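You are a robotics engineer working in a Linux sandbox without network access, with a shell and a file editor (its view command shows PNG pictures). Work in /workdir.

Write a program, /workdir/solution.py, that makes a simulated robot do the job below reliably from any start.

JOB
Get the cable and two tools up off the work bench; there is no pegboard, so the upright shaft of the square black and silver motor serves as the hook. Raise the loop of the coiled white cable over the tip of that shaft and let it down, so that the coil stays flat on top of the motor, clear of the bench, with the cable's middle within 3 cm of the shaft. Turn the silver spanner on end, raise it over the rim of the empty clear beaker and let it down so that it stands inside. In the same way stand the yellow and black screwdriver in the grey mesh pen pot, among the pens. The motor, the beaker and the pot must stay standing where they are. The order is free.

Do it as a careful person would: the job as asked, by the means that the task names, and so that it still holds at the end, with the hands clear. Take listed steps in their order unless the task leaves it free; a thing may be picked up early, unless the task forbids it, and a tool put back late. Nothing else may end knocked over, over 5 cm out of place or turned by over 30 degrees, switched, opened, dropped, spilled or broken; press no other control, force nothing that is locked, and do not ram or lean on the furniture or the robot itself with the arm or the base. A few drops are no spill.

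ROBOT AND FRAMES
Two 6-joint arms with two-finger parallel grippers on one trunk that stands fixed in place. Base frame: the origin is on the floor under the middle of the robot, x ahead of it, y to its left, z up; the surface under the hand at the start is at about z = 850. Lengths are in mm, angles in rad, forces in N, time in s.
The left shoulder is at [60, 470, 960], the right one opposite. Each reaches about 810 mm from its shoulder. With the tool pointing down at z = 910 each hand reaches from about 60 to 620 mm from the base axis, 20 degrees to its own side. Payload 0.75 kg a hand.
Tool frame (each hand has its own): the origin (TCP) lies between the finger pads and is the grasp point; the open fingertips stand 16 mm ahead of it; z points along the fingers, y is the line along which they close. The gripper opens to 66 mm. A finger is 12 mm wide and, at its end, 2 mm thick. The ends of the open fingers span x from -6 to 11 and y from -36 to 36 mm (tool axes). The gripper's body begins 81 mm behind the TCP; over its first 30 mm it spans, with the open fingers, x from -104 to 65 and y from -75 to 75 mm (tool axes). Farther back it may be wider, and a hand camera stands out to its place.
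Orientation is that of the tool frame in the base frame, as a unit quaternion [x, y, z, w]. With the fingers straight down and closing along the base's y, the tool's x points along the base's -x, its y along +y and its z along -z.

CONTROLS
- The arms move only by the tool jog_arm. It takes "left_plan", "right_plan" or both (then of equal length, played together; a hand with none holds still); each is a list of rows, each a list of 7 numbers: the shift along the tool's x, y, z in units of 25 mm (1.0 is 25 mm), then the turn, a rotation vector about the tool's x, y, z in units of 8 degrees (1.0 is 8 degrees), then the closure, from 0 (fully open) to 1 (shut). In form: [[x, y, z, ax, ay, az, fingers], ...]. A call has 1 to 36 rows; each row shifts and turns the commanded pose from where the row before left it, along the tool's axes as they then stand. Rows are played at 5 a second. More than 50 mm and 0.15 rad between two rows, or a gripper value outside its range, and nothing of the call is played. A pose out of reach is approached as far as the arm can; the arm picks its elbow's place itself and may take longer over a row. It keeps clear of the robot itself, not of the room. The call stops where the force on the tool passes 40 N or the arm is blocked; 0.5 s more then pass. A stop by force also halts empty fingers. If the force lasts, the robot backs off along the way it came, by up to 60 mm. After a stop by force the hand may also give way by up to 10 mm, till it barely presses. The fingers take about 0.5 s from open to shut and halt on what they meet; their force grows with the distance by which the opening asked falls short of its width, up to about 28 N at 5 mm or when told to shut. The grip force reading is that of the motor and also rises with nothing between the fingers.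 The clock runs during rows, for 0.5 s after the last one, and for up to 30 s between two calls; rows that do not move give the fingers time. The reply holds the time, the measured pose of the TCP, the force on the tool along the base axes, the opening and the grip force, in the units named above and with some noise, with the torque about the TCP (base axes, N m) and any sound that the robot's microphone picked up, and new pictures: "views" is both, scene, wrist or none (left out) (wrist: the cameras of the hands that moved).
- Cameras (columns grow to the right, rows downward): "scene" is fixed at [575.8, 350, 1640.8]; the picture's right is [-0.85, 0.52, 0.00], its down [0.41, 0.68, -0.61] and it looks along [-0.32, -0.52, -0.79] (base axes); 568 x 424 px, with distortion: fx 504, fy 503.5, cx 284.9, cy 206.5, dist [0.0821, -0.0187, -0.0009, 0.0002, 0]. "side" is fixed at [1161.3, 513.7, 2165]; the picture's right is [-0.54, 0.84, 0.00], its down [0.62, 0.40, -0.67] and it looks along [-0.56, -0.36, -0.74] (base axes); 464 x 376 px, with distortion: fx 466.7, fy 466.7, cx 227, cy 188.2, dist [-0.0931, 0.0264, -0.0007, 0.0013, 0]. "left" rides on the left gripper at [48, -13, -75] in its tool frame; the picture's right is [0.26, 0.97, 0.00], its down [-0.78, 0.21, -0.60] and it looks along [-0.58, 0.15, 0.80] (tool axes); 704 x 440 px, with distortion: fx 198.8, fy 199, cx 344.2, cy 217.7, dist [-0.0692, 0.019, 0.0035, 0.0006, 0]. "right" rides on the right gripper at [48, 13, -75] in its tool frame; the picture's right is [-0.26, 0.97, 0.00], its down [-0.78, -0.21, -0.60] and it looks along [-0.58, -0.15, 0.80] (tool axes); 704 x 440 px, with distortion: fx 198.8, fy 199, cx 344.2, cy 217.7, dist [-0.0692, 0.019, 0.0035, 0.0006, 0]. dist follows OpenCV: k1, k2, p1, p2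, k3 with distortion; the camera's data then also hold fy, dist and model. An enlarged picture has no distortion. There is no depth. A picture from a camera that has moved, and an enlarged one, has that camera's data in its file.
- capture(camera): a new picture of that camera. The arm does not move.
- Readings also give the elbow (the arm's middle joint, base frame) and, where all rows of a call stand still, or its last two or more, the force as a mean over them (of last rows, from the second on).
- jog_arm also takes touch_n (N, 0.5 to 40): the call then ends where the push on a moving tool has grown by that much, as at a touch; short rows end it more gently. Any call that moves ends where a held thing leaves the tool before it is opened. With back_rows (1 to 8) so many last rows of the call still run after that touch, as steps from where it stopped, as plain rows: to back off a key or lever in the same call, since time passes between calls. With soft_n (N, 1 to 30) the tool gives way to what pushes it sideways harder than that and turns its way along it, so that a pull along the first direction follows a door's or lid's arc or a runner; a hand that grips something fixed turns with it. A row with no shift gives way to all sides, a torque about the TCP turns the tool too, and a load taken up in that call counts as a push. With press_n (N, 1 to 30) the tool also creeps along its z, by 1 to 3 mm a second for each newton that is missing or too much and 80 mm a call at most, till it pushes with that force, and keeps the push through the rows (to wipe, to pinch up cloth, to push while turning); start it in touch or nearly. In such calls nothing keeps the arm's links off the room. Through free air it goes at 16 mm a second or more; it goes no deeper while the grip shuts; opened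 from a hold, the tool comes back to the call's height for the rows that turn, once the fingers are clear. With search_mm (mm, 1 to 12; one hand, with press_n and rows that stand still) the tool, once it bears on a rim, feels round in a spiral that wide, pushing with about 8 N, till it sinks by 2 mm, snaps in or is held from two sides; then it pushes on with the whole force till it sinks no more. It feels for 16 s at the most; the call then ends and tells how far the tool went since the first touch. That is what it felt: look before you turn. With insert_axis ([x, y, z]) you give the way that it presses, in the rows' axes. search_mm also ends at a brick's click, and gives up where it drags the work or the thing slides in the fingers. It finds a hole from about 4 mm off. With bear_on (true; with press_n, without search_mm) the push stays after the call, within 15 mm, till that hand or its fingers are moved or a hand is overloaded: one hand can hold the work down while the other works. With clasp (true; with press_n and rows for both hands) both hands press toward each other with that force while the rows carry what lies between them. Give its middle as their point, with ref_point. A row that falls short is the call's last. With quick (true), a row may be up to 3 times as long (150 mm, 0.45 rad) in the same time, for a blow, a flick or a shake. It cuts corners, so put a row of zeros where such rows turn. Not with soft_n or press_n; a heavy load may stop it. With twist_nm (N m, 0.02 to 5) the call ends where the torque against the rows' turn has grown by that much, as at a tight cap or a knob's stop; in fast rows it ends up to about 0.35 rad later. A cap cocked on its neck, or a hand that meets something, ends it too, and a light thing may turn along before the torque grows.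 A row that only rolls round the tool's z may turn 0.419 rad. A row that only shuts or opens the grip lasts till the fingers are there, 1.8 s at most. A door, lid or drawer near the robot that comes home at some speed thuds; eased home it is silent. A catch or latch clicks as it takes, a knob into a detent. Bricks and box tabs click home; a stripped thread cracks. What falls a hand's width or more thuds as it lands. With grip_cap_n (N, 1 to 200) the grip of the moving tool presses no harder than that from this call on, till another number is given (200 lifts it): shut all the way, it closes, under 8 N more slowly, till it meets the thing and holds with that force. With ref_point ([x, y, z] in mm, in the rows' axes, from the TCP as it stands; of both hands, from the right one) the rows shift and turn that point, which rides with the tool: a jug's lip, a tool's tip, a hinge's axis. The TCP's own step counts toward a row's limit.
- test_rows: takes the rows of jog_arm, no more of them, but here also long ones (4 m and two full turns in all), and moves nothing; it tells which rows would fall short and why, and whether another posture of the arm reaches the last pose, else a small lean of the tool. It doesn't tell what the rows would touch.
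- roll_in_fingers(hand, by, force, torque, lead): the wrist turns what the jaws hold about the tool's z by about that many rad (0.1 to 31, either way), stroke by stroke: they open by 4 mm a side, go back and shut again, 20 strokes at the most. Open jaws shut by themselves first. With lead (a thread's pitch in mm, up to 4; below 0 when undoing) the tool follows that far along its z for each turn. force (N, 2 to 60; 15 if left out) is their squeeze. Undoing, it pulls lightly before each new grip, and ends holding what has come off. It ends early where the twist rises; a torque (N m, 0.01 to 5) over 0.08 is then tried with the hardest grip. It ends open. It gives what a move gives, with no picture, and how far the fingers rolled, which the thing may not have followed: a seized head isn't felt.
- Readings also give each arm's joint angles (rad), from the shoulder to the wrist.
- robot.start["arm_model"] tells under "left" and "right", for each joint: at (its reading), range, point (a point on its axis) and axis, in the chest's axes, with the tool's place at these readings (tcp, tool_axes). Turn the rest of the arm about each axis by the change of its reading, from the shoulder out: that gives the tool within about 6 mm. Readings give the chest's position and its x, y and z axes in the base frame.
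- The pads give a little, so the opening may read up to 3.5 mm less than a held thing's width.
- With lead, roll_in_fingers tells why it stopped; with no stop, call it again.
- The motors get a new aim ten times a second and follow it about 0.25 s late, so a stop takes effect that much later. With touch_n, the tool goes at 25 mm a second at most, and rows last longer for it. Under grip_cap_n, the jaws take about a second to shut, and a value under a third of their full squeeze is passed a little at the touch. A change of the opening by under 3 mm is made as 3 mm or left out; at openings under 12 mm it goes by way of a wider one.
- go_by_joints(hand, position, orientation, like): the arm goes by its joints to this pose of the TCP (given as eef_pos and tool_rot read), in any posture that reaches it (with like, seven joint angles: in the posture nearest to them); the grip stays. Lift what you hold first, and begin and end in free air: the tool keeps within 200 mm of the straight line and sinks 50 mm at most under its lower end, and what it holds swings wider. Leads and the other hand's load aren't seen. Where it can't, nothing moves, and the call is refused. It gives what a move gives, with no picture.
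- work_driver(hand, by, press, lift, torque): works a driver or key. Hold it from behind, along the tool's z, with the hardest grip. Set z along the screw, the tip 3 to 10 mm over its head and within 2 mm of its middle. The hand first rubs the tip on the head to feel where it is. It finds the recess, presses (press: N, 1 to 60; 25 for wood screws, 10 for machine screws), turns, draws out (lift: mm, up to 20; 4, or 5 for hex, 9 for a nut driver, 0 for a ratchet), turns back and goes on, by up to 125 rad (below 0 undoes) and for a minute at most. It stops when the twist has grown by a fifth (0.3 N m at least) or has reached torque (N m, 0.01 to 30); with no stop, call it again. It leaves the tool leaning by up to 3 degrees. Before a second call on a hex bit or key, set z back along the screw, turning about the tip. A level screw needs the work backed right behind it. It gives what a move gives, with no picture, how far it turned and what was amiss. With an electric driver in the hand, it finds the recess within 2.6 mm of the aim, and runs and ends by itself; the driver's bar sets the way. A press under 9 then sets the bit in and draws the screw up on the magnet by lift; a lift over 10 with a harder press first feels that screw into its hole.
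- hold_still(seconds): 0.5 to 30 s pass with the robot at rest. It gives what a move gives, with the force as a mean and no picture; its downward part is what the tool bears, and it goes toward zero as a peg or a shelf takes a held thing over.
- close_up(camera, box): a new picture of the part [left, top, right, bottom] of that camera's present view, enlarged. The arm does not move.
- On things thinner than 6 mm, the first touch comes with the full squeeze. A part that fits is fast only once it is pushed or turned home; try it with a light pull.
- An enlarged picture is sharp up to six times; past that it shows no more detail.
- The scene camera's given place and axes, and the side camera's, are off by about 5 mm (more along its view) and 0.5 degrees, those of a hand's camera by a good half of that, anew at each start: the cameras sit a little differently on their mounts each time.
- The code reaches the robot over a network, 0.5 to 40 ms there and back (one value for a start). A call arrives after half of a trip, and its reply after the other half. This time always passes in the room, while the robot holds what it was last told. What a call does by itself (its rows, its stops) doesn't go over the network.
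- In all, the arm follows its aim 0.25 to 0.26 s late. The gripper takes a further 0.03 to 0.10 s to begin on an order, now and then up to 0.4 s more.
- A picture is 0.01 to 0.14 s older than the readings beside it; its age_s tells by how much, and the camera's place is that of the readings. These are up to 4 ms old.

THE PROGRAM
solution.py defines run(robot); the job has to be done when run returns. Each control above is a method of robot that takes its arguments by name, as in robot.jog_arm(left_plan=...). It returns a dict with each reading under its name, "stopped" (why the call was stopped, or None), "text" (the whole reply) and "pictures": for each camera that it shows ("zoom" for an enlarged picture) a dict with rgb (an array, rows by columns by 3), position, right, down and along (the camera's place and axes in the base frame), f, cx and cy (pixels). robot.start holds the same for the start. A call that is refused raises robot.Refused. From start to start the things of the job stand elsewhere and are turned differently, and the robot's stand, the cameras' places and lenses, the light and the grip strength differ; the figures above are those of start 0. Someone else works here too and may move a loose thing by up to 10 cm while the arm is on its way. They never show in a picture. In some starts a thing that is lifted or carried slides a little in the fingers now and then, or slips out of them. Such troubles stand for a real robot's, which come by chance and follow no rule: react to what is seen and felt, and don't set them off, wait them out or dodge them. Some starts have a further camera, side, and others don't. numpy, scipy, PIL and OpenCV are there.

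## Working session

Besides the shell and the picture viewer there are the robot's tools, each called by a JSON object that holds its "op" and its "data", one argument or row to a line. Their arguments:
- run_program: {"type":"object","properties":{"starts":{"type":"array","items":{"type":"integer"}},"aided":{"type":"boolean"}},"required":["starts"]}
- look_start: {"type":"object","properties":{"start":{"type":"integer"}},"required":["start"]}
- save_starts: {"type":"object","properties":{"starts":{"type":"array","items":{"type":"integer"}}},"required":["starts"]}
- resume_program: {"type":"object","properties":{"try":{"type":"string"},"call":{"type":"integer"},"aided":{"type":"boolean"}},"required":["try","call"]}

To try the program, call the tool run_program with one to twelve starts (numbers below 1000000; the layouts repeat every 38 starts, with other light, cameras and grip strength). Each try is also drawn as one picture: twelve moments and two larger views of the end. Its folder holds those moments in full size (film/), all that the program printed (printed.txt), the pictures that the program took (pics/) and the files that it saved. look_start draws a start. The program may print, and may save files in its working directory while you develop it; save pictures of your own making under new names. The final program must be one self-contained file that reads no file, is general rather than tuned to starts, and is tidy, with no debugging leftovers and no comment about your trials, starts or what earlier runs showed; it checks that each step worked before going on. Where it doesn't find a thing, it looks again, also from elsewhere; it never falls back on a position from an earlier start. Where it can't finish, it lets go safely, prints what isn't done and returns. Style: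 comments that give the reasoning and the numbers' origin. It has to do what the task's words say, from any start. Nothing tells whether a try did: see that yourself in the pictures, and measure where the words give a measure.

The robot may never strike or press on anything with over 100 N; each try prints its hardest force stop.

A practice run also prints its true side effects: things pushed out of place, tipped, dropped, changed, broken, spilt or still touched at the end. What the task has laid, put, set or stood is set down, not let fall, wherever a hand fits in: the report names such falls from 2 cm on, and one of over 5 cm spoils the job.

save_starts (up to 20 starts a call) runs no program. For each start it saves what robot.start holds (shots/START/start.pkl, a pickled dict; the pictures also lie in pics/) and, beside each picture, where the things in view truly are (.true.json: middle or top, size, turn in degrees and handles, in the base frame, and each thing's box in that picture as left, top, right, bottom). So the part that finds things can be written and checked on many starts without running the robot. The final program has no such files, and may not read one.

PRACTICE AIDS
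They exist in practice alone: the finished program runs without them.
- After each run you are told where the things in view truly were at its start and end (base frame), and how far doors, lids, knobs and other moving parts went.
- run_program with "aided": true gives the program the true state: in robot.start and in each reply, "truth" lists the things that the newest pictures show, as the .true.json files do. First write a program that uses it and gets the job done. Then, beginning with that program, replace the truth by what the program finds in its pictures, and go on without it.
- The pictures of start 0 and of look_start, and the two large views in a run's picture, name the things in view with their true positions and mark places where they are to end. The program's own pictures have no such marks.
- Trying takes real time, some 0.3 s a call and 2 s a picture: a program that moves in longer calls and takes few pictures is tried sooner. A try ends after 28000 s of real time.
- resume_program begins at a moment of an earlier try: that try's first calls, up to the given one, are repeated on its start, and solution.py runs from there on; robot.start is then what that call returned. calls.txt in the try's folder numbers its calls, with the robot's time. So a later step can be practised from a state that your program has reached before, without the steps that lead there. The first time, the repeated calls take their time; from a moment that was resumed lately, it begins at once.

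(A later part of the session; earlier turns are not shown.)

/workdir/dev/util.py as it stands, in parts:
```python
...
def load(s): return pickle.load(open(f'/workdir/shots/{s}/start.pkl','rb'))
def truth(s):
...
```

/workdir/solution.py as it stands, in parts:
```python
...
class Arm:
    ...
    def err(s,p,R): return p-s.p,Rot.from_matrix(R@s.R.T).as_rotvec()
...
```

View /workdir/tmp/m.png

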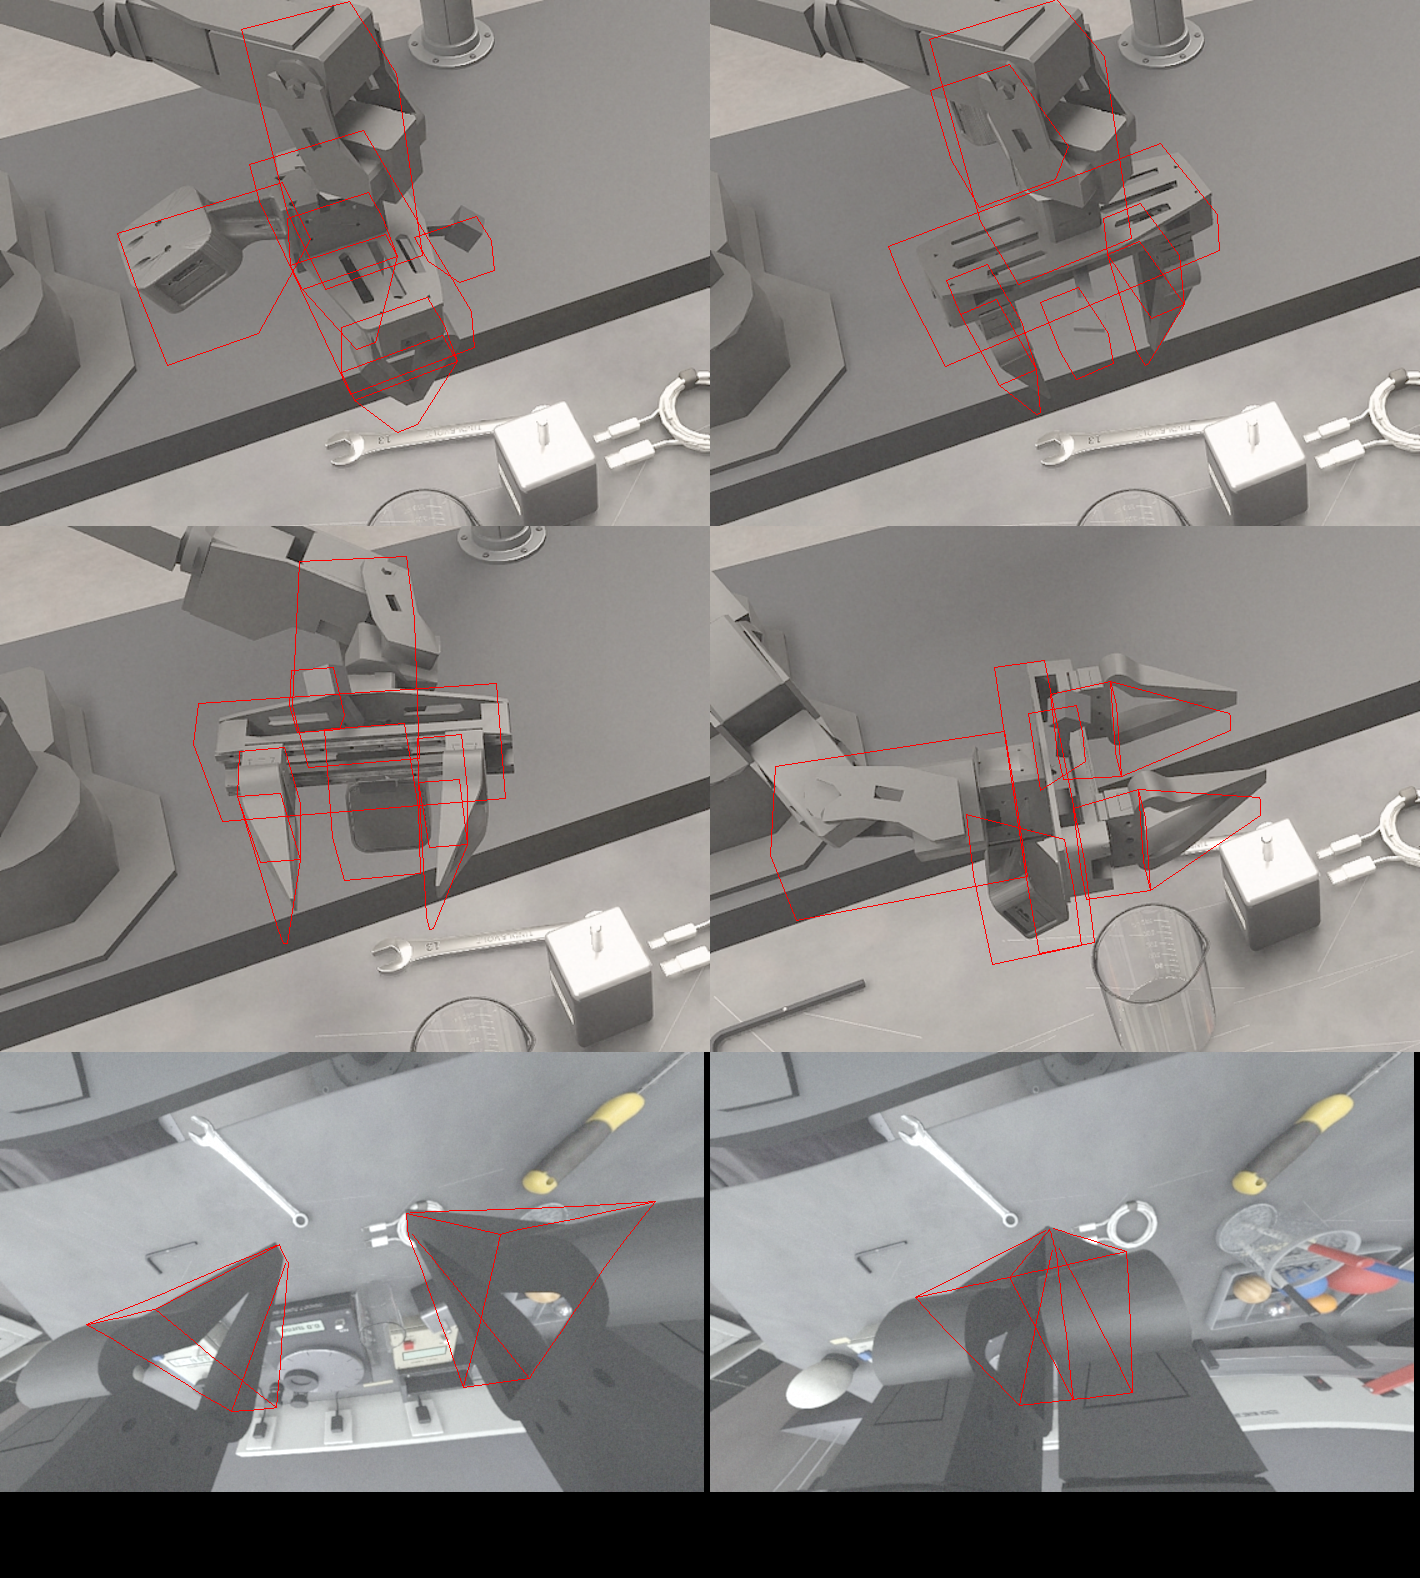

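```bash
cd /workdir/dev; mkdir -p src; cat > src/a_geom.py <<'E'
import itertools
from dataclasses import dataclass

import cv2
import numpy as np
from scipy.spatial import ConvexHull
from scipy.spatial.transform import Rotation

BENCH = 850.0
UP = np.array([0.0, 0.0, 1.0])
RING_R, RING_TUBE = 28.5, 6.0
MOTOR_H, SHAFT_H = 70.0, 94.0
RIM = {"beaker": (34.5, 95.0), "pot": (38.5, 97.0)}
FLOOR = 4.0
LENGTH = {"spanner": 174.0, "screwdriver": 204.0}
REST = {"cable": 6.0, "spanner": 4.0, "screwdriver": 15.0}
TARGET = {"cable": "motor", "spanner": "beaker", "screwdriver": "pot"}


def unit(v):
    return v / np.linalg.norm(v, axis=-1, keepdims=True)


def level(angle):
    return np.array([np.cos(angle), np.sin(angle), 0.0])


def bearing(v):
    return np.arctan2(v[1], v[0])


def rot_y(a):
    c, s = np.cos(a), np.sin(a)
    return np.array([[c, 0, s], [0, 1, 0], [-s, 0, c]])


def rot_z(a):
    c, s = np.cos(a), np.sin(a)
    return np.array([[c, -s, 0], [s, c, 0], [0, 0, 1]])


def turn(vector):
    return Rotation.from_rotvec(vector).as_matrix()


def turn_between(a, b):
    return Rotation.from_matrix(b @ a.T).as_rotvec()


@dataclass
class Pose:
    p: np.ndarray
    R: np.ndarray

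    def __matmul__(self, other):
        return Pose(self.p + self.R @ other.p, self.R @ other.R)

    def inverse(self):
        return Pose(-self.R.T @ self.p, self.R.T)

    def apply(self, points):
        return self.p + np.asarray(points, float) @ self.R.T

    def shifted(self, by):
        return Pose(self.p + by, self.R)

    def toward(self, other, t):
        return Pose(self.p + t * (other.p - self.p), turn(t * turn_between(self.R, other.R)) @ self.R)


def lying(x, y, z, yaw):
    return Pose(np.array([x, y, z], float), rot_z(yaw))


def pen_rods():
    return [(15.5 * level(a) + FLOOR * UP, 41 * level(a) + 144 * UP, 5) for a in np.radians([0, 120, 240])]


BODY = {
    "cable": [((0, 0, -6), (0, 0, 8), 35), ((35, 12, 0), (78, 12, 0), 7), ((35, -12, 0), (78, -12, 0), 7)],
    "spanner": [((-87, 0, 0), (87, 0, 0), 6), ((-73, 0, -3), (-73, 0, 4), 15), ((77, 0, -3), (77, 0, 5), 11)],
    "screwdriver": [((-102, 0, 0), (0, 0, 0), 17), ((0, 0, 0), (102, 0, 0), 3)],
    "motor": [((0, 0, 0), (0, 0, MOTOR_H), 38), ((0, 0, 0), (0, 0, SHAFT_H), 4)],
    "beaker": [((0, 0, 0), (0, 0, 95), 38)],
    "pot": [((0, 0, 0), (0, 0, 98), 41)] + pen_rods(),
}


def rods(name, pose):
    return [(pose.apply(a), pose.apply(b), r) for a, b, r in BODY[name]]


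def rod_distance(points, rod):
    a, b, radius = rod
    length = np.linalg.norm(b - a)
    offset = points - (a + b) / 2
    along = offset @ ((b - a) / length)
    radial = np.sqrt(np.maximum((offset ** 2).sum(-1) - along ** 2, 0)) - radius
    axial = np.abs(along) - length / 2
    return np.hypot(np.maximum(radial, 0), np.maximum(axial, 0)) + np.minimum(np.maximum(radial, axial), 0)


def carried_balls(name):
    if name == "cable":
        ring = [(*RING_R * level(a), RING_TUBE) for a in np.arange(12) * np.pi / 6]
        return np.array(ring + [(x, y, 0, 6) for x in (50, 72) for y in (-13, 13)])
    half = LENGTH[name] / 2
    return np.array([(x, 0, 0, (17 if x < 0 else 3) if name == "screwdriver" else 10)
                     for x in np.linspace(-half + 10, half - 4, 12)])


UPPER_ARM, FOREARM, HAND, KINK = 305.9, 300.0, 199.7, 0.1974
JOINT_LOW = np.array([-3.05, -1.81, 0.45, -3.05, 0.2, -3.05])
JOINT_HIGH = np.array([3.05, 1.22, 2.75, 3.05, 2.19, 3.05])


def forward(shoulder, q):
    heading = rot_z(q[0])
    elbow = shoulder + UPPER_ARM * (heading @ rot_y(q[1] + KINK))[:, 2]
    forearm = heading @ rot_y(q[1] + q[2])
    R = forearm @ rot_z(q[3]) @ rot_y(q[4]) @ rot_z(q[5])
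    return Pose(elbow + FOREARM * forearm[:, 2] + HAND * R[:, 2], R), elbow


def inverse(shoulder, pose):
    w = pose.p - HAND * pose.R[:, 2] - shoulder
    bend = np.arccos(np.clip((w @ w - UPPER_ARM ** 2 - FOREARM ** 2) / (2 * UPPER_ARM * FOREARM), -1, 1))
    lift = (np.arctan2(np.hypot(w[0], w[1]), w[2]) - KINK
            - np.arctan2(FOREARM * np.sin(bend), UPPER_ARM + FOREARM * np.cos(bend)))
    M = (rot_z(bearing(w)) @ rot_y(lift + bend + KINK)).T @ pose.R
    return np.array([bearing(w), lift, bend + KINK, np.arctan2(M[1, 2], M[0, 2]),
                     np.arccos(np.clip(M[2, 2], -1, 1)), np.arctan2(M[2, 1], -M[2, 0])])


def joint_room(q):
    return min((q - JOINT_LOW).min(), (JOINT_HIGH - q).min())


def pointing(heading, lean=0.0, flipped=False):
    return rot_z(heading) @ rot_y(np.pi - lean) @ rot_z(np.pi * flipped)


def hand_blocks(side, opening):
    def block(*ends):
        return np.array([[x, y, end[4]] for end in ends for x in end[:2] for y in end[2:4]], float)

    blocks = []
    for sign in (1, -1):
        tip, root = sign * (opening / 2 + np.array([[0, 2], [0, 21]]))
        blocks += [block((-5, 7, *tip, 16), (-29, 31, *root, -50)), block((-29, 31, *root, -50), (-24, 26, *root, -81))]
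    y = 13 if side == "right" else -13
    return blocks + [block((-27, 27, -75, 75, -81), (-27, 27, -75, 75, -106)),
                     block((46, 65, y - 9, y + 9, -73), (27, 65, y - 9, y + 9, -95)),
                     block((-104, -60, -22, 22, -88), (-104, -25, -22, 22, -132)),
                     block((-25, 25, -30, 30, -106), (-25, 25, -30, 30, -220))]


def fill(block, spacing=16):
    corners = block.reshape(2, 2, 2, 3)
    weights = []
    for axis in range(3):
        edge = np.linalg.norm(np.diff(corners, axis=axis), axis=-1).max()
        t = np.linspace(0, 1, int(edge / spacing) + 2)
        weights.append(np.stack([1 - t, t], 1))
    return np.einsum("ai,bj,ck,ijkx->abcx", *weights, corners).reshape(-1, 3)
E
cat > src/c_arm.py <<'E'
class Setback(Exception):
    pass


OPEN = 66.0


class Arm:
    def __init__(self, robot, side):
        self.robot, self.side = robot, side
        self.sign = 1 if side == "left" else -1
        start = robot.start
        self.shoulder = np.array(start["chest position"]) + start["arm_model"][side]["point"][1]
        self.parked = Pose(np.array([230.0, 330 * self.sign, BENCH + 280]), pointing(-0.7 * self.sign))
        self.closure = 0.0
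        self.load = None
        self.shapes = {}
        self.read(start)
        self.aim = self.pose

    def read(self, reply):
        self.reply = reply
        self.pose = Pose(np.array(reply[self.side + "_eef_pos"]),
                         Rotation.from_quat(reply[self.side + "_tool_rot"]).as_matrix())
        self.opening = reply[self.side + "_gripper_width"]

    def joints(self, pose):
        return inverse(self.shoulder, pose)

    def shape(self, opening):
        key = round(opening / 4)
        if key not in self.shapes:
            blocks = [fill(b) for b in hand_blocks(self.side, 4 * key)]
            self.shapes[key] = np.concatenate(blocks[:4]), np.concatenate(blocks[4:])
        return self.shapes[key]

    def play(self, poses, **options):
        for first in range(0, len(poses), 36):
            rows = []
            for pose in poses[first:first + 36]:
                step = self.aim.inverse() @ pose
                rows.append([*(step.p / 25).tolist(),
                             *(Rotation.from_matrix(step.R).as_rotvec(degrees=True) / 8).tolist(), self.closure])
                self.aim = pose
            self.read(self.robot.jog_arm(**{self.side + "_plan": rows}, views="none", **options))
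            if self.reply["stopped"]:
                print("   stop:", self.reply["stopped"])
                self.aim = self.pose
                return False
        return True

    def glide(self, poses, speed=25.0):
        poses = [self.aim] + poses
        cost = np.cumsum([0] + [max(np.linalg.norm(b.p - a.p), 240 * np.linalg.norm(turn_between(a.R, b.R))) + 1e-6
                                for a, b in zip(poses, poses[1:])])
        count = int(1.5 * cost[-1] / speed) + 1
        t = np.arange(1, count + 1) / count
        places = np.interp((3 * t ** 2 - 2 * t ** 3) * cost[-1], cost, np.arange(len(poses)))
        first = np.minimum(places.astype(int), len(poses) - 2)
        if not self.play([poses[i].toward(poses[i + 1], s - i) for i, s in zip(first, places)]):
            raise Setback("the arm was stopped: " + self.reply["stopped"])

    def biased(self, pose):
        return Pose(pose.p + self.aim.p - self.pose.p, self.aim.R @ self.pose.R.T @ pose.R)

    def move(self, pose, within=None, speed=18.0):
        self.glide([self.biased(pose)], speed)
        for _ in range(5 if within else 0):
            if np.linalg.norm(pose.p - self.pose.p) < within or np.linalg.norm(self.aim.p - self.pose.p) > 25:
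                break
            self.glide([self.biased(pose)], speed)

    def touch_down(self, depth, force):
        count = int(depth / 3) + 1
        return not self.play([self.aim.shifted(-UP * depth * (k + 1) / count) for k in range(count)], touch_n=force)

    def set_fingers(self, opening):
        self.closure = float(1 - opening / OPEN)
        self.play([self.aim] * 3)
E
cat > src/d_plan.py <<'E'
CLUTTER_TOP = BENCH + 80
SAFE_GAP = 8.0
GOOD_GAP = 30.0
GRIP_OPENING = {"cable": 34.0, "spanner": 46.0, "screwdriver": OPEN}
HELD_WIDTH = {"cable": 10.0, "spanner": 10.0, "screwdriver": 32.0}


class Room:
    def __init__(self, things, arms, arm, without=()):
        self.arm = arm
        self.rods = [rod for name, pose in things.items() if name not in without for rod in rods(name, pose)]
        self.rods.append((np.array([0, 0, 0.0]), np.array([0, 0, 2000.0]), 40))
        for other in arms:
            self.rods.append((other.shoulder - 130 * UP, other.shoulder + 40 * UP, 85))
            if other is not arm:
                tool = other.pose
                wrist = tool.apply((0, 0, -HAND))
                elbow = forward(other.shoulder, other.joints(tool))[1]
                self.rods += [(tool.apply((0, 0, 16)), tool.apply((0, 0, -81)), 70),
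                              (tool.apply((-15, 0, -75)), tool.apply((-15, 0, -135)), 110),
                              (tool.p, wrist, 50), (wrist, elbow, 50), (elbow, other.shoulder, 50)]
        corners = [pose.p[:2] for pose in things.values()] + [a.shoulder[:2] for a in arms]
        self.sides = ConvexHull(corners + [(0, 0)]).equations

    def over_clutter(self, points):
        inside = 45 - (points[:, :2] @ self.sides[:, :2].T + self.sides[:, 2]).max(1)
        return np.maximum(np.maximum(inside, points[:, 2] - CLUTTER_TOP), SAFE_GAP)

    def gap(self, tool, opening, load=None):
        fingers, body = (tool.apply(points) for points in self.arm.shape(opening))
        wrist = tool.apply((0, 0, -HAND))
        elbow = forward(self.arm.shoulder, self.arm.joints(tool))[1]
        points = [fingers, body, np.linspace(wrist, elbow, 8)]
        radii = [np.zeros(len(fingers) + len(body)), np.full(8, 35.0)]
        gaps = [body[:, 2].min() - BENCH, self.over_clutter(body).min(), GOOD_GAP]
        if load:
            balls = carried_balls(load[0])
            points.append((tool @ load[1]).apply(balls[:, :3]))
            radii.append(balls[:, 3])
        points, radii = np.concatenate(points), np.concatenate(radii)
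        return min(gaps + [(rod_distance(points, rod) - radii).min() for rod in self.rods])

    def line_gap(self, poses, opening, load=None):
        steps = [a.toward(b, t) for a, b in zip(poses, poses[1:])
                 for t in np.linspace(0, 1, int(np.linalg.norm(b.p - a.p) / 30) + 2)[:-1]] + poses[-1:]
        if min(joint_room(self.arm.joints(pose)) for pose in steps) < 0:
            return -np.inf
        return min(self.gap(pose, opening, load) for pose in steps)

    def way(self, start, goal, opening, load=None):
        q0, q1 = self.arm.joints(start), self.arm.joints(goal)
        t = np.linspace(0, 1, int(np.abs(q1 - q0).max() / 0.07) + 8)
        ends = min(self.flight_gap(pose, opening, load) for pose in (start, goal))
        best = None
        for arch in (0, 0.1, 0.2, 0.35, 0.5, 0.7):
            path = q0 + np.outer(t, q1 - q0)
            path[:, 1] -= arch * np.sin(np.pi * t) ** 0.6
            poses = [forward(self.arm.shoulder, q)[0] for q in path[1:-1]] + [goal]
            gap = min(self.flight_gap(pose, opening, load) for pose in poses)
            if best is None or gap > best[0] + 1:
                best = gap, poses
            if gap > ends - 3:
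                break
        if best[0] < min(SAFE_GAP, ends - 3):
            raise Setback("no free way")
        return best[1]

    def flight_gap(self, tool, opening, load):
        points = tool.apply([(0, 0, 16)])
        if load:
            points = np.concatenate([points, (tool @ load[1]).apply(carried_balls(load[0])[:, :3])])
        return min(self.gap(tool, opening, load), self.over_clutter(points).min(), points[:, 2].min() - BENCH - 20)


def raised(arm, pose, most):
    for lift in np.arange(most, 0, -10.0):
        if joint_room(arm.joints(pose.shifted(lift * UP))) > 0.06:
            return pose.shifted(lift * UP)
    return pose


def shortfall(gap):
    return np.inf if gap < SAFE_GAP - 4 else ((GOOD_GAP - min(gap, GOOD_GAP)) / 10) ** 2


def strain(arm, poses):
    room = min(joint_room(arm.joints(pose)) for pose in poses)
    return np.inf if room < 0.08 else 30 * max(0.4 - room, 0) ** 2


def grasps(name):
    def grasp(spot, heading, lean, flipped, cost):
        R = pointing(heading, lean, flipped)
        tip = R @ (1, 0, 16)
        sink = 6 * abs(np.sin(lean))
        return cost, Pose(np.array([*spot[:2], sink - REST[name]]) - tip, R)

    if name == "cable":
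        for angle, side, lean in itertools.product(np.radians(np.arange(60, 301, 20)), (1, -1), np.radians([0, 12, 24, 32, 38])):
            cost = 2 * lean + 0.8 * (abs(angle - np.pi) - 0.9) ** 2
            yield grasp(RING_R * level(angle), angle + side * np.pi / 2, lean, False, cost)
        return
    for end in (1, -1) if name == "spanner" else (1,):
        for lean, flipped in itertools.product(np.radians([-15, 0, 10, 20, 30]), (True, False)):
            x = -end * (40 if name == "spanner" else 62)
            cost = 4 * abs(lean) + 0.7 * (not flipped) + 0.5 * (end < 0)
            yield grasp(np.array([x, 0]), 0 if end > 0 else np.pi, lean, flipped, cost)


TILT = {"spanner": np.radians(16), "screwdriver": np.radians(10)}
HOVER = 25.0


@dataclass
class Placing:
    cost: float
    above: Pose
    down: Pose
    away: Pose


def tool_tip(name, held):
    end = 1 if name == "screwdriver" or held.R[:, 0] @ held.p > 0 else -1
    return held.apply((end * LENGTH[name] / 2, 0, 0)), end * held.R[:, 0]


def placings(name, held, target):
    if name == "cable":
        for yaw in np.radians(np.arange(0, 360, 10)):
            flat = rot_z(yaw) @ (np.eye(3) if held.R[2, 2] < 0 else np.diag([1.0, -1, -1]))
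            away = unit((flat @ held.R.T @ held.p) * (1, 1, 0))
            ring = Pose(target.p + (MOTOR_H + REST[name]) * UP - 6 * level(yaw) - 2 * away, flat)
            down = ring @ held.inverse()
            yield Placing(0, down.shifted((SHAFT_H - MOTOR_H + 15) * UP), down, down.shifted(45 * UP))
        return
    tip, along = tool_tip(name, held)
    depth = RIM[TARGET[name]][1] - FLOOR
    across = unit(np.cross((0, 0, 1), along))
    for heading in np.radians(np.arange(0, 360, 10)):
        cost = 0
        if name == "screwdriver":
            off_gap = (heading - bearing(target.R[:, 0])) % (2 * np.pi / 3) - np.pi / 3
            if abs(off_gap) > 0.4:
                continue
            cost = 6 * off_gap ** 2
        way = -np.cos(TILT[name]) * UP - np.sin(TILT[name]) * level(heading)
        side = unit(np.cross(level(heading), way))
        R = np.stack([way, side, np.cross(way, side)], 1) @ np.stack([along, across, np.cross(along, across)])
        foot = target.p + FLOOR * UP - (13 if name == "spanner" else 2) * level(heading)
        down = Pose(foot - R @ tip, R)
        above = Pose(target.p + (FLOOR + depth + HOVER) * UP - R @ tip, R)
        yield Placing(cost, above, down, down.shifted(-45 * R[:, 2] + 15 * UP))


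def best_placing(room, name, held, target, start):
    arm, options = room.arm, []
    for placing in placings(name, held, target):
        placing.cost += strain(arm, [placing.above, placing.down, placing.away])
        placing.cost += 0.15 * np.abs(arm.joints(placing.above) - arm.joints(start))[3:].sum()
        options.append(placing)
    best = None
    for placing in sorted(options, key=lambda option: option.cost):
        if placing.cost >= (best.cost if best else np.inf):
            break
        gaps = [room.gap(placing.down, HELD_WIDTH[name] + 16) + (12 if name == "cable" else 0), room.gap(placing.away, HELD_WIDTH[name] + 16),
                room.gap(placing.above, HELD_WIDTH[name], (name, held)) + 15]
        placing.cost += shortfall(min(gaps))
        if placing.cost < (best.cost if best else np.inf):
            best = placing
    return best


def best_grasp(things, arms, name):
    options = []
    for arm in arms:
        room = Room(things, arms, arm, without=[name])
        for cost, grip in grasps(name):
            tool = things[name] @ grip
            cost += strain(arm, [tool, tool.shifted(60 * UP)])
            if cost < np.inf:
                cost += shortfall(room.gap(tool, GRIP_OPENING[name]))
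                options.append((cost, room, grip))
    best = (np.inf, None, None)
    for cost, room, grip in sorted(options, key=lambda option: option[0]):
        if cost >= best[0]:
            break
        placing = best_placing(room, name, grip.inverse(), things[TARGET[name]], things[name] @ grip)
        if placing and cost + placing.cost < best[0]:
            best = (cost + placing.cost, room.arm, grip)
    return best
E
cat > plantest.py <<'E'
import time,sys
from util import *
G={}
exec(''.join(open(f'src/{f}.py').read() for f in ('a_geom','c_arm','d_plan')),G) if 0 else None
import types
m=types.ModuleType('m'); sys.modules['m']=m; exec(''.join(open(f'src/{f}.py').read() for f in ('a_geom','c_arm','d_plan')),m.__dict__)
from m import *
def things_of(T):
    th={}
    def P(n,z,off=0,dy=0):
        t=T[n]; y=np.radians(t['yaw']); return lying(t['centre'][0]+off*np.cos(y),t['centre'][1]+off*np.sin(y),z,y+dy)
    th['cable']=P('coiled cable',856,-21.5); th['motor']=P('servo motor',850); th['spanner']=P('spanner',854,0,np.pi); th['screwdriver']=P('cross screwdriver',865)
    if 'lab beaker' in T: th['beaker']=P('lab beaker',850,2)
    th['pot']=P('pen pot',850); pen=np.array(list(T['pens'])[0]); th['pot'].R=rot_z(bearing(pen-th['pot'].p))
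    return th
if __name__=='__main__':
  for s in range(38):
    th=things_of(truth(s)); rb=types.SimpleNamespace(start=load(s)); arms=[Arm(rb,'left'),Arm(rb,'right')]
    for a in arms: a.pose=a.aim=a.parked
    out=[]
    for n in TARGET:
        if TARGET[n] not in th: continue
        t0=time.time(); c,arm,grip=best_grasp(th,arms,n)
        if arm is None: out.append(n+' NONE'); continue
        tool=th[n]@grip; room=Room(th,arms,arm,[n]); pl=best_placing(room,n,grip.inverse(),th[TARGET[n]],tool)
        try:
            top=raised(arm,tool,130); w0=room.way(arm.pose,top,GRIP_OPENING[n]); w=room.way(top,pl.above,HELD_WIDTH[n],(n,grip.inverse())); zz=max(p.p[2] for p in w)
        except Setback as e: zz=-1
        out.append('%s %s c%.1f lean%3d gap%2d/%2d up%3d z%4d %.0fs'%(n[:3],arm.side[0],c,np.degrees(np.arccos(-tool.R[2,2])),room.gap(tool,GRIP_OPENING[n]),room.gap(pl.down,HELD_WIDTH[n]+16),top.p[2]-tool.p[2],zz,time.time()-t0))
    print(s,' | '.join(out))
E
time python3 plantest.py
```

```text
0 cab r c4.2 lean 24 gap30/ 0 up130 z 997 2s | spa r c3.6 lean  0 gap17/20 up130 z1107 0s | screwdriver NONE
1 cab r c3.4 lean  0 gap30/ 0 up130 z1000 8s | spa r c1.8 lean 10 gap30/24 up130 z1113 0s | scr l c7.4 lean  0 gap17/ 7 up130 z1164 0s
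2 cab l c4.3 lean 24 gap30/ 0 up130 z1034 2s | spa r c1.5 lean  0 gap30/20 up130 z1105 0s | scr l c6.8 lean  0 gap17/ 8 up130 z1146 0s
3 cab r c5.3 lean 38 gap30/ 0 up130 z 995 1s | spa r c2.5 lean 29 gap28/26 up130 z1106 0s | scr l c7.1 lean  0 gap17/ 7 up130 z1202 0s
4 cab r c3.5 lean  0 gap27/ 0 up130 z 994 4s | spa r c1.5 lean  0 gap30/20 up130 z1104 0s | scr l c8.3 lean  0 gap17/ 7 up130 z1195 0s
5 cab r c3.7 lean 11 gap30/ 0 up130 z 996 3s | spa r c1.4 lean 10 gap27/24 up130 z1105 0s | scr l c6.8 lean  0 gap17/ 8 up130 z1178 0s
6 cab r c3.7 lean  0 gap25/ 0 up130 z1035 4s | spa r c1.3 lean 10 gap30/24 up130 z1102 0s | scr l c9.4 lean  0 gap14/ 8 up130 z1228 0s
7 cab r c4.0 lean 11 gap30/ 0 up110 z1035 2s | spa r c2.4 lean 10 gap22/24 up130 z1103 0s | scr l c7.3 lean  0 gap17/ 7 up130 z1173 0s
8 cab l c3.4 lean  0 gap30/ 0 up130 z 996 6s | spa r c1.9 lean 10 gap25/24 up130 z1104 0s | scr l c7.3 lean  0 gap16/ 7 up130 z1152 0s
9 cab r c4.2 lean 11 gap30/ 0 up130 z1036 5s | spa r c3.6 lean  0 gap17/20 up130 z1103 0s | scr l c7.8 lean  0 gap17/ 7 up130 z1146 0s
10 cab r c3.5 lean  0 gap30/ 0 up130 z1037 6s | spa r c2.9 lean  0 gap17/20 up130 z1101 0s | scr l c6.9 lean  0 gap17/ 7 up130 z1202 0s
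11 cab r c4.2 lean 24 gap30/ 0 up130 z1047 3s | spa r c1.2 lean 10 gap30/24 up130 z1105 0s | scr l c7.5 lean  0 gap17/ 7 up130 z1145 0s
12 cab r c3.3 lean  0 gap30/ 0 up130 z 993 7s | spa r c2.9 lean  0 gap17/20 up130 z1102 0s | scr l c8.0 lean 10 gap11/12 up130 z1228 1s
13 cab l c4.3 lean 24 gap30/ 0 up130 z 995 2s | spa r c1.3 lean 10 gap30/24 up130 z1104 0s | scr l c4.7 lean 20 gap26/15 up130 z1196 0s
14 cab l c4.6 lean 24 gap30/ 0 up130 z1049 2s | spa r c1.2 lean 10 gap30/24 up130 z1105 0s | scr l c3.8 lean 20 gap30/15 up130 z1161 0s
15 cab r c3.9 lean 11 gap26/ 0 up130 z 997 4s | spa r c1.8 lean  0 gap29/20 up130 z1097 0s | scr l c7.5 lean  0 gap17/ 7 up130 z1262 0s
16 cab r c4.7 lean 32 gap30/ 0 up130 z 996 1s | spa r c1.7 lean  0 gap22/20 up130 z1105 1s | scr l c4.3 lean 20 gap22/15 up130 z1203 0s
17 cab r c4.1 lean 11 gap30/ 0 up130 z1043 3s | spa r c1.3 lean 10 gap30/24 up130 z1103 0s | scr l c7.4 lean  0 gap17/ 7 up130 z1231 0s
18 cab r c3.9 lean 11 gap25/ 0 up120 z1096 2s | spa r c1.6 lean  0 gap27/20 up130 z1101 1s | screwdriver NONE
19 cab r c4.1 lean 24 gap30/ 0 up130 z1051 2s | spa r c1.2 lean  0 gap30/20 up130 z1099 0s | scr l c7.5 lean 10 gap11/12 up130 z1229 0s
20 cab r c3.5 lean  0 gap30/ 0 up130 z1038 5s | spa r c1.3 lean 10 gap30/24 up130 z1103 0s | scr l c3.8 lean 29 gap30/18 up130 z1220 0s
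21 cab r c3.3 lean  0 gap30/ 0 up130 z1033 11s | spa r c4.7 lean 29 gap16/26 up130 z1107 0s | screwdriver NONE
22 cab r c5.4 lean 38 gap25/ 0 up130 z1022 1s | spa r c3.1 lean  0 gap17/20 up130 z1104 0s | scr l c7.5 lean  0 gap17/ 7 up130 z1173 0s
23 cab r c3.5 lean  0 gap30/ 0 up130 z1040 5s | spa r c1.3 lean 10 gap30/24 up130 z1109 0s | scr l c6.8 lean  0 gap17/ 8 up130 z1157 0s
24 cab r c3.5 lean  0 gap30/ 0 up120 z1038 5s | spa r c2.9 lean  0 gap18/20 up130 z1099 0s | scr l c7.9 lean  0 gap17/ 7 up130 z1148 0s
25 cab r c3.3 lean  0 gap29/ 0 up130 z 994 6s | spa r c4.1 lean  0 gap15/20 up130 z1099 0s | scr l c9.4 lean  0 gap17/ 7 up130 z1197 0s
26 cab r c4.4 lean 24 gap30/ 0 up130 z1047 3s | spa r c2.9 lean  0 gap17/20 up130 z1102 0s | scr l c8.7 lean 20 gap 8/15 up130 z1210 0s
27 cab r c4.9 lean 38 gap30/ 0 up130 z1047 1s | spa r c1.3 lean 10 gap30/24 up130 z1104 0s | scr l c9.7 lean 29 gap 8/17 up130 z1150 0s
28 cab r c3.5 lean  0 gap30/ 0 up130 z1090 4s | spa r c1.3 lean 10 gap30/24 up130 z1103 0s | scr l c4.7 lean 20 gap22/15 up130 z1253 0s
29 cab r c4.7 lean 38 gap30/ 0 up130 z1053 1s | spa r c1.3 lean 10 gap30/24 up130 z1103 1s | scr l c5.7 lean 10 gap18/12 up130 z1190 1s
30 cab r c4.0 lean  0 gap24/ 0 up130 z 995 1s | spa r c1.4 lean 10 gap30/24 up130 z1109 0s | scr l c4.0 lean 20 gap29/15 up130 z1184 0s
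31 cab r c5.2 lean 38 gap30/ 0 up130 z1044 1s | spa r c1.3 lean 10 gap30/24 up130 z1104 0s | screwdriver NONE
32 cab r c3.3 lean  0 gap30/ 0 up130 z1040 5s | spa r c1.7 lean  0 gap26/20 up130 z1099 0s | scr l c7.0 lean  0 gap17/ 7 up130 z1168 0s
33 cab r c5.4 lean 38 gap22/ 0 up130 z1046 1s | spa r c3.2 lean  0 gap17/20 up130 z1110 0s | scr l c4.0 lean 20 gap26/15 up130 z1144 0s
34 cab r c3.3 lean  0 gap30/ 0 up130 z 994 7s | scr l c7.6 lean  0 gap17/ 7 up130 z1199 0s
35 cab r c4.3 lean 11 gap23/ 0 up130 z 996 2s | spa r c3.4 lean  0 gap17/20 up130 z1103 0s | scr l c3.8 lean 29 gap27/18 up130 z1178 0s
36 cab r c3.4 lean  0 gap30/ 0 up130 z 995 8s | spa r c3.5 lean  0 gap17/20 up130 z1101 0s | screwdriver NONE
37 cab r c3.3 lean  0 gap30/ 0 up130 z 994 7s | spa r c1.2 lean 10 gap30/24 up130 z1112 0s | scr l c7.0 lean  0 gap16/ 7 up130 z1164 0s
real	2m47.282s
user	2m46.071s
sys	0m0.135s
```

```bash
cd /workdir/dev; python3 - <<'E'
s=open('src/d_plan.py').read()
a=s.index("    def grasp(spot"); b=s.index("    if name == \"cable\":\n        for angle")
s=s[:a]+'''    def grasp(spot, heading, lean, flipped, cost, roll=0.0):
        R = turn(roll * level(heading)) @ pointing(heading, lean, flipped)
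        if name == "screwdriver":
            return cost, Pose(np.array([*spot[:2], 0]) - R @ (1, 0, 8), R)
        sink = 6 * abs(np.sin(lean))
        return cost, Pose(np.array([*spot[:2], sink - REST[name]]) - R @ (1, 0, 16), R)

'''+s[b:]
a=s.index("    for end in (1, -1) if name"); b=s.index("TILT = ")
s=s[:a]+'''    if name == "spanner":
        ends, spots, rolls = (1, -1), (40,), (0,)
    else:
        ends, spots, rolls = (1,), (70, 58), np.radians([0, 12, -12, 20, -20])
    for end, spot, roll, lean, flipped in itertools.product(ends, spots, rolls, np.radians([-20, -10, 0, 10, 20, 30]), (True, False)):
        cost = 4 * abs(lean) + 6 * abs(roll) + 0.7 * (not flipped) + 0.5 * (end < 0)
        yield grasp(np.array([-end * spot, 0]), 0 if end > 0 else np.pi, lean, flipped, cost, roll)


'''+s[b:]
a=s.index("    for heading in np.radians(np.arange(0, 360, 10)):\n        cost = 0"); b=s.index("        R = np.stack([way")
s=s[:a]+'''    for heading, gap in itertools.product(np.radians(np.arange(0, 360, 15)), (1, 3, 5) if name == "screwdriver" else (0,)):
        toward = bearing(target.R[:, 0]) + gap * np.pi / 3 if gap else heading
        cost = 0.3 * (1 - np.cos(toward - heading))
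        way = -np.cos(TILT[name]) * UP - np.sin(TILT[name]) * level(toward)
        side = unit(np.cross(level(heading), way))
'''+s[b:]
s=s.replace('(13 if name == "spanner" else 2) * level(heading)','(13 if name == "spanner" else 2) * level(toward)')
s=s.replace('''        return min(gaps + [(rod_distance(points, rod) - radii).min() for rod in self.rods])''','''        low, high = points.min(0) - 35 - GOOD_GAP, points.max(0) + 35 + GOOD_GAP
        near = [rod for rod, (a, b) in zip(self.rods, self.bounds) if (a < high).all() and (b > low).all()]
        return min(gaps + [(rod_distance(points, rod) - radii).min() for rod in near])''')
s=s.replace('''        corners = [pose.p[:2]''','''        self.bounds = [(np.minimum(a, b) - r, np.maximum(a, b) + r) for a, b, r in self.rods]
        corners = [pose.p[:2]''')
s=s.replace('''        gaps = [room.gap(placing.down, HELD_WIDTH[name] + 16) + (12 if name == "cable" else 0), room.gap(placing.away, HELD_WIDTH[name] + 16),
                room.gap(placing.above, HELD_WIDTH[name], (name, held)) + 15]
''','''        gaps = [room.gap(placing.down.shifted((name == "cable") * 50 * UP), HELD_WIDTH[name] + 16), room.gap(placing.away, HELD_WIDTH[name] + 16) + 8]
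''')
s=s.replace('''            cost += strain(arm, [tool, tool.shifted(60 * UP)])
            if cost < np.inf:
                cost += shortfall(room.gap(tool, GRIP_OPENING[name]))
                options.append((cost, room, grip))''','''            options.append((cost + strain(arm, [tool, tool.shifted(60 * UP)]), room, grip))''')
s=s.replace('''        placing = best_placing(room, name, grip.inverse(), things[TARGET[name]], things[name] @ grip)
''','''        tool = things[name] @ grip
        cost += shortfall(room.gap(tool, GRIP_OPENING[name]))
        placing = cost < best[0] and best_placing(room, name, grip.inverse(), things[TARGET[name]], tool, best[0] - cost)
''')
s=s.replace("def best_placing(room, name, held, target, start):","def best_placing(room, name, held, target, start, limit=np.inf):").replace("(best.cost if best else np.inf)","(best.cost if best else limit)")
s=s.replace("np.radians(np.arange(0, 360, 10)):\n            flat","np.radians(np.arange(0, 360, 15)):\n            flat")
s=s.replace('''        placing.cost += strain(arm, [placing.above, placing.down, placing.away])
        placing.cost += 0.15 * np.abs(arm.joints(placing.above) - arm.joints(start))[3:].sum()
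''','''        q = arm.joints(placing.above)
        if joint_room(q) < 0.08:
            continue
        placing.cost += strain(arm, [placing.above, placing.down, placing.away]) + 0.15 * np.abs(q - q0)[3:].sum()
''').replace("    arm, options = room.arm, []\n","    arm, options = room.arm, []\n    q0 = arm.joints(start)\n")
open('src/d_plan.py','w').write(s)
s=open('plantest.py').read()
s=s.replace("for s in range(38):","for s in (map(int,sys.argv[1:]) if sys.argv[1:] else range(38)):").replace("lean%3d gap","lean%3d/%3d gap").replace("np.degrees(np.arccos(-tool.R[2,2]))","np.degrees(np.arcsin(tool.R[2,0])),np.degrees(np.arcsin(tool.R[2,1]))")
open('plantest.py','w').write(s)
E
time python3 plantest.py 0 1 2 6 12 18 19 21 26 27 31 36
cat > aided.py <<'E'
NAMES={'coiled cable':'cable','servo motor':'motor','spanner':'spanner','cross screwdriver':'screwdriver','lab beaker':'beaker','pen pot':'pot'}
def update_truth(th,truth):
    for t in truth:
        if 'centre' not in t or t['name'] not in NAMES: continue
        n=NAMES[t['name']]; y=np.radians(t['yaw']); c=np.array(t['centre'])
        off={'cable':-21.5,'beaker':2}.get(n,0)
        if n in TARGET and c[2]>880: continue
        old=th.get(n)
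        th[n]=lying(c[0]+off*np.cos(y),c[1]+off*np.sin(y),BENCH+REST.get(n,0),y+(np.pi if n=='spanner' else 0))
        if n=='pot':
            pens=[u for u in truth if u['name']=='ballpoint pen']
            th[n].R=rot_z(bearing(np.array(pens[0]['centre'])-th[n].p)) if pens else old.R
def zoom_at(robot,cam,P,r):
    c=robot.start['pictures'][cam]; h,w=c['rgb'].shape[:2]
    d=np.array(P,float)-c['position']; z=d@c['along']; p=np.array([c['cx']+c['f']*(d@c['right'])/z,c['cy']+c['f']*(d@c['down'])/z])
    r=c['f']*r/z; box=[int(max(p[0]-r*4/3,0)),int(max(p[1]-r,0)),int(min(p[0]+r*4/3,w)),int(min(p[1]+r,h))]
    if box[2]-box[0]>20 and box[3]-box[1]>20: return robot.close_up(camera=cam,box=box)
def tell(tag,arm,name):
    t=[t for t in arm.reply['truth'] if NAMES.get(t['name'])==name and 'centre' in t]
    print(tag,arm.pose.p,'off',(arm.aim.p-arm.pose.p).round(1),'w',arm.opening,'F',arm.reply[arm.side+'_contact_force'],[{k:v for k,v in u.items() if k not in('name',)} for u in t])
def work(robot):
    arms=[Arm(robot,'left'),Arm(robot,'right')]; th={}; update_truth(th,robot.start['truth'])
    for a in arms: a.glide(Room(th,arms,a).way(a.pose,a.parked,OPEN),35)
    robot.tag='park'
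    for cam in ('scene','side'): update_truth(th,robot.capture(camera=cam)['truth'])
    for name in TARGET:
        c,arm,grip=best_grasp(th,arms,name)
        if arm is None: print('no grasp',name); continue
        tgt=th[TARGET[name]]
        robot.tag=name+' before'
        for cam in ('scene','side'): zoom_at(robot,cam,tgt.p+(70 if name=='cable' else 140)*UP,70 if name=='cable' else 130)
        room=Room(th,arms,arm,[name]); tool=th[name]@grip; top=raised(arm,tool,130)
        print(name,arm.side,c,'lean',np.degrees(np.arcsin(tool.R[2,:2])).round(),'grip',grip.p.round(),'tool',tool.p.round())
        arm.closure=float(1-GRIP_OPENING[name]/OPEN)
        arm.glide(room.way(arm.pose,top,OPEN),35)
        robot.tag=name+' top'; robot.capture(camera=arm.side)
        arm.move(tool.shifted(55*UP),1.5)
        robot.tag=name+' hover'; update_truth(th,robot.capture(camera=arm.side)['truth']); tool=th[name]@grip
        arm.move(tool.shifted(20*UP),1.5,8); tell('low',arm,name)
        robot.tag=name+' low'; robot.capture(camera=arm.side)
        if name=='screwdriver': arm.touch_down(20,5)
        else: arm.touch_down(40,5)
        tell('touched',arm,name)
        arm.set_fingers(0); tell('shut',arm,name)
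        robot.tag=name+' shut'; robot.capture(camera=arm.side)
        held=arm.pose.inverse()@th[name] if 0 else grip.inverse()
        try:
            arm.move(top); robot.tag=name+' lifted'; arm.reply['truth']=robot.capture(camera=arm.side)['truth']; tell('lifted',arm,name)
            for cam in ('scene',): zoom_at(robot,cam,(arm.pose@held).p,110)
            pl=best_placing(room,name,held,tgt,arm.pose)
            arm.glide(room.way(arm.pose,pl.above,HELD_WIDTH[name],(name,held)),22); arm.move(pl.above,1.5)
            robot.tag=name+' above'; robot.capture(camera=arm.side)
            for cam in ('side','scene'): R=zoom_at(robot,cam,tgt.p+(70 if name=='cable' else 140)*UP,70 if name=='cable' else 130)
            arm.play([arm.aim]); tell('above',arm,name)
            t=[t for t in arm.reply['truth'] if NAMES.get(t['name'])==name and 'centre' in t][0]
            exp=(arm.pose@held).apply((21.5*(name=='cable'),0,0)); err=np.array(t['centre'])-exp; print('centre error',err.round(1))
            if name=='screwdriver': e=np.array(t['centre'])-np.array(t['handles'][0]); err=np.array(t['centre'])+102*unit(e)-(arm.pose@held).apply((102,0,0)); print('tip error',err.round(1))
            arm.move(pl.above.shifted(-err),1.5); 
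            if name!='cable':
                mid=pl.above.toward(pl.down,.45).shifted(-err); arm.move(mid,2,10)
                robot.tag=name+' mid'
                for cam in ('side','scene'): R=zoom_at(robot,cam,tgt.p+140*UP,130)
            arm.move(pl.down.shifted(-err+12*UP),1.5,8); tell('nearly',arm,name)
            arm.touch_down(12 if name=='cable' else 22,4); tell('down',arm,name)
            robot.tag=name+' down'; zoom_at(robot,'scene',tgt.p+(70 if name=='cable' else 110)*UP,70 if name=='cable' else 130)
            arm.set_fingers(HELD_WIDTH[name]+(9 if name=='cable' else 18)); robot.hold_still(seconds=1); arm.play([arm.aim]); tell('open',arm,name)
            arm.move(arm.pose.shifted(pl.away.p-pl.down.p),None,10); tell('away',arm,name)
        except Setback as e: print('SETBACK',e)
        arm.closure=0.
        arm.glide(Room(th,arms,arm,[name]).way(arm.pose,arm.parked,OPEN),30)
        th[name]=pl.down@held
        robot.tag=name+' end'; R=zoom_at(robot,'scene',tgt.p+(70 if name=='cable' else 110)*UP,70 if name=='cable' else 130); arm.reply['truth']=R['truth']; tell('end',arm,name)
E
cat > logger.py <<'E'


import pickle as _pickle, time as _time
class _Logged:
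    def __init__(s,robot): s.r=robot; s.log=[]; s.tag=None; s.n=0; s.start=robot.start; s.Refused=robot.Refused; s.keep('start',{},robot.start)
    def keep(s,name,kw,R):
        d={k:v for k,v in R.items() if k not in('pictures',)}
        d['pictures']={c:{k:(v if k!='rgb' else cv2.imencode('.png',v)[1]) for k,v in p.items()} for c,p in R['pictures'].items()}
        s.log.append(dict(n=s.n,name=name,kw=kw,R=d,tag=s.tag,wall=_time.time()))
    def __getattr__(s,name):
        def f(**kw):
            R=getattr(s.r,name)(**kw); s.n+=1; s.keep(name,kw,R); return R
        return f
def run(robot):
    np.set_printoptions(suppress=True,precision=1)
    robot=_Logged(robot)
    try: work(robot)
    finally: _pickle.dump(robot.log,open('log.pkl','wb'))
E
cat src/a_geom.py src/c_arm.py src/d_plan.py aided.py logger.py > ../solution.py
```

```text
0 cab r c1.0 lean-24/  0 gap30/ 0 up130 z 997 0s | spa r c3.6 lean  0/  0 gap17/20 up130 z1106 0s | scr l c5.1 lean -9/ 19 gap26/18 up130 z1171 1s
1 cab r c0.2 lean  0/  0 gap30/ 0 up130 z1000 0s | spa r c1.7 lean  9/  0 gap30/24 up130 z1114 0s | scr l c2.6 lean  0/  0 gap24/19 up130 z1214 0s
2 cab l c1.1 lean-24/  0 gap30/ 0 up130 z1036 0s | spa r c1.5 lean  0/  0 gap30/20 up130 z1106 0s | scr l c3.1 lean  0/  0 gap19/17 up130 z1163 0s
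6 cab r c0.4 lean  0/  0 gap25/ 0 up130 z1035 0s | spa r c1.3 lean  9/  0 gap30/24 up130 z1102 0s | scr l c4.8 lean -9/  0 gap17/18 up130 z1132 0s
12 cab r c0.1 lean  0/  0 gap30/ 0 up130 z 993 0s | spa r c2.9 lean  0/  0 gap17/20 up130 z1104 0s | scr l c2.9 lean  0/  0 gap24/18 up130 z1175 1s
18 cab r c0.7 lean-12/  0 gap25/ 0 up120 z1097 0s | spa r c1.7 lean  0/  0 gap27/20 up130 z1099 0s | scr l c4.3 lean -9/  0 gap18/18 up130 z1219 0s
19 cab r c0.9 lean-24/  0 gap30/ 0 up130 z1051 0s | spa r c1.2 lean  0/  0 gap30/20 up130 z1098 0s | scr l c2.7 lean  0/  0 gap24/18 up130 z1167 1s
21 cab r c0.1 lean  0/  0 gap30/ 0 up130 z1033 0s | spa r c4.7 lean 29/  0 gap16/26 up130 z1107 0s | scr l c6.2 lean  0/ 19 gap15/19 up130 z1231 1s
26 cab r c1.2 lean-24/  0 gap30/ 0 up130 z 997 0s | spa r c2.9 lean  0/  0 gap17/20 up130 z1102 0s | scr l c3.7 lean  0/-12 gap24/17 up130 z1178 1s
27 cab r c1.7 lean-38/  0 gap30/ 0 up130 z1047 0s | spa r c1.3 lean  9/  0 gap30/24 up130 z1104 0s | scr l c4.0 lean  0/-12 gap19/19 up130 z1178 1s
31 cab r c1.9 lean-38/  0 gap30/ 0 up130 z1044 0s | spa r c1.3 lean  9/  0 gap30/24 up130 z1104 0s | scr l c7.6 lean -9/  0 gap10/15 up130 z1195 1s
36 cab r c0.1 lean  0/  0 gap30/ 0 up130 z 995 0s | spa r c3.5 lean  0/  0 gap17/20 up130 z1100 0s | scr l c5.7 lean -9/ 19 gap27/15 up130 z1210 1s
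real	0m9.737s
user	0m9.713s
sys	0m0.074s
```

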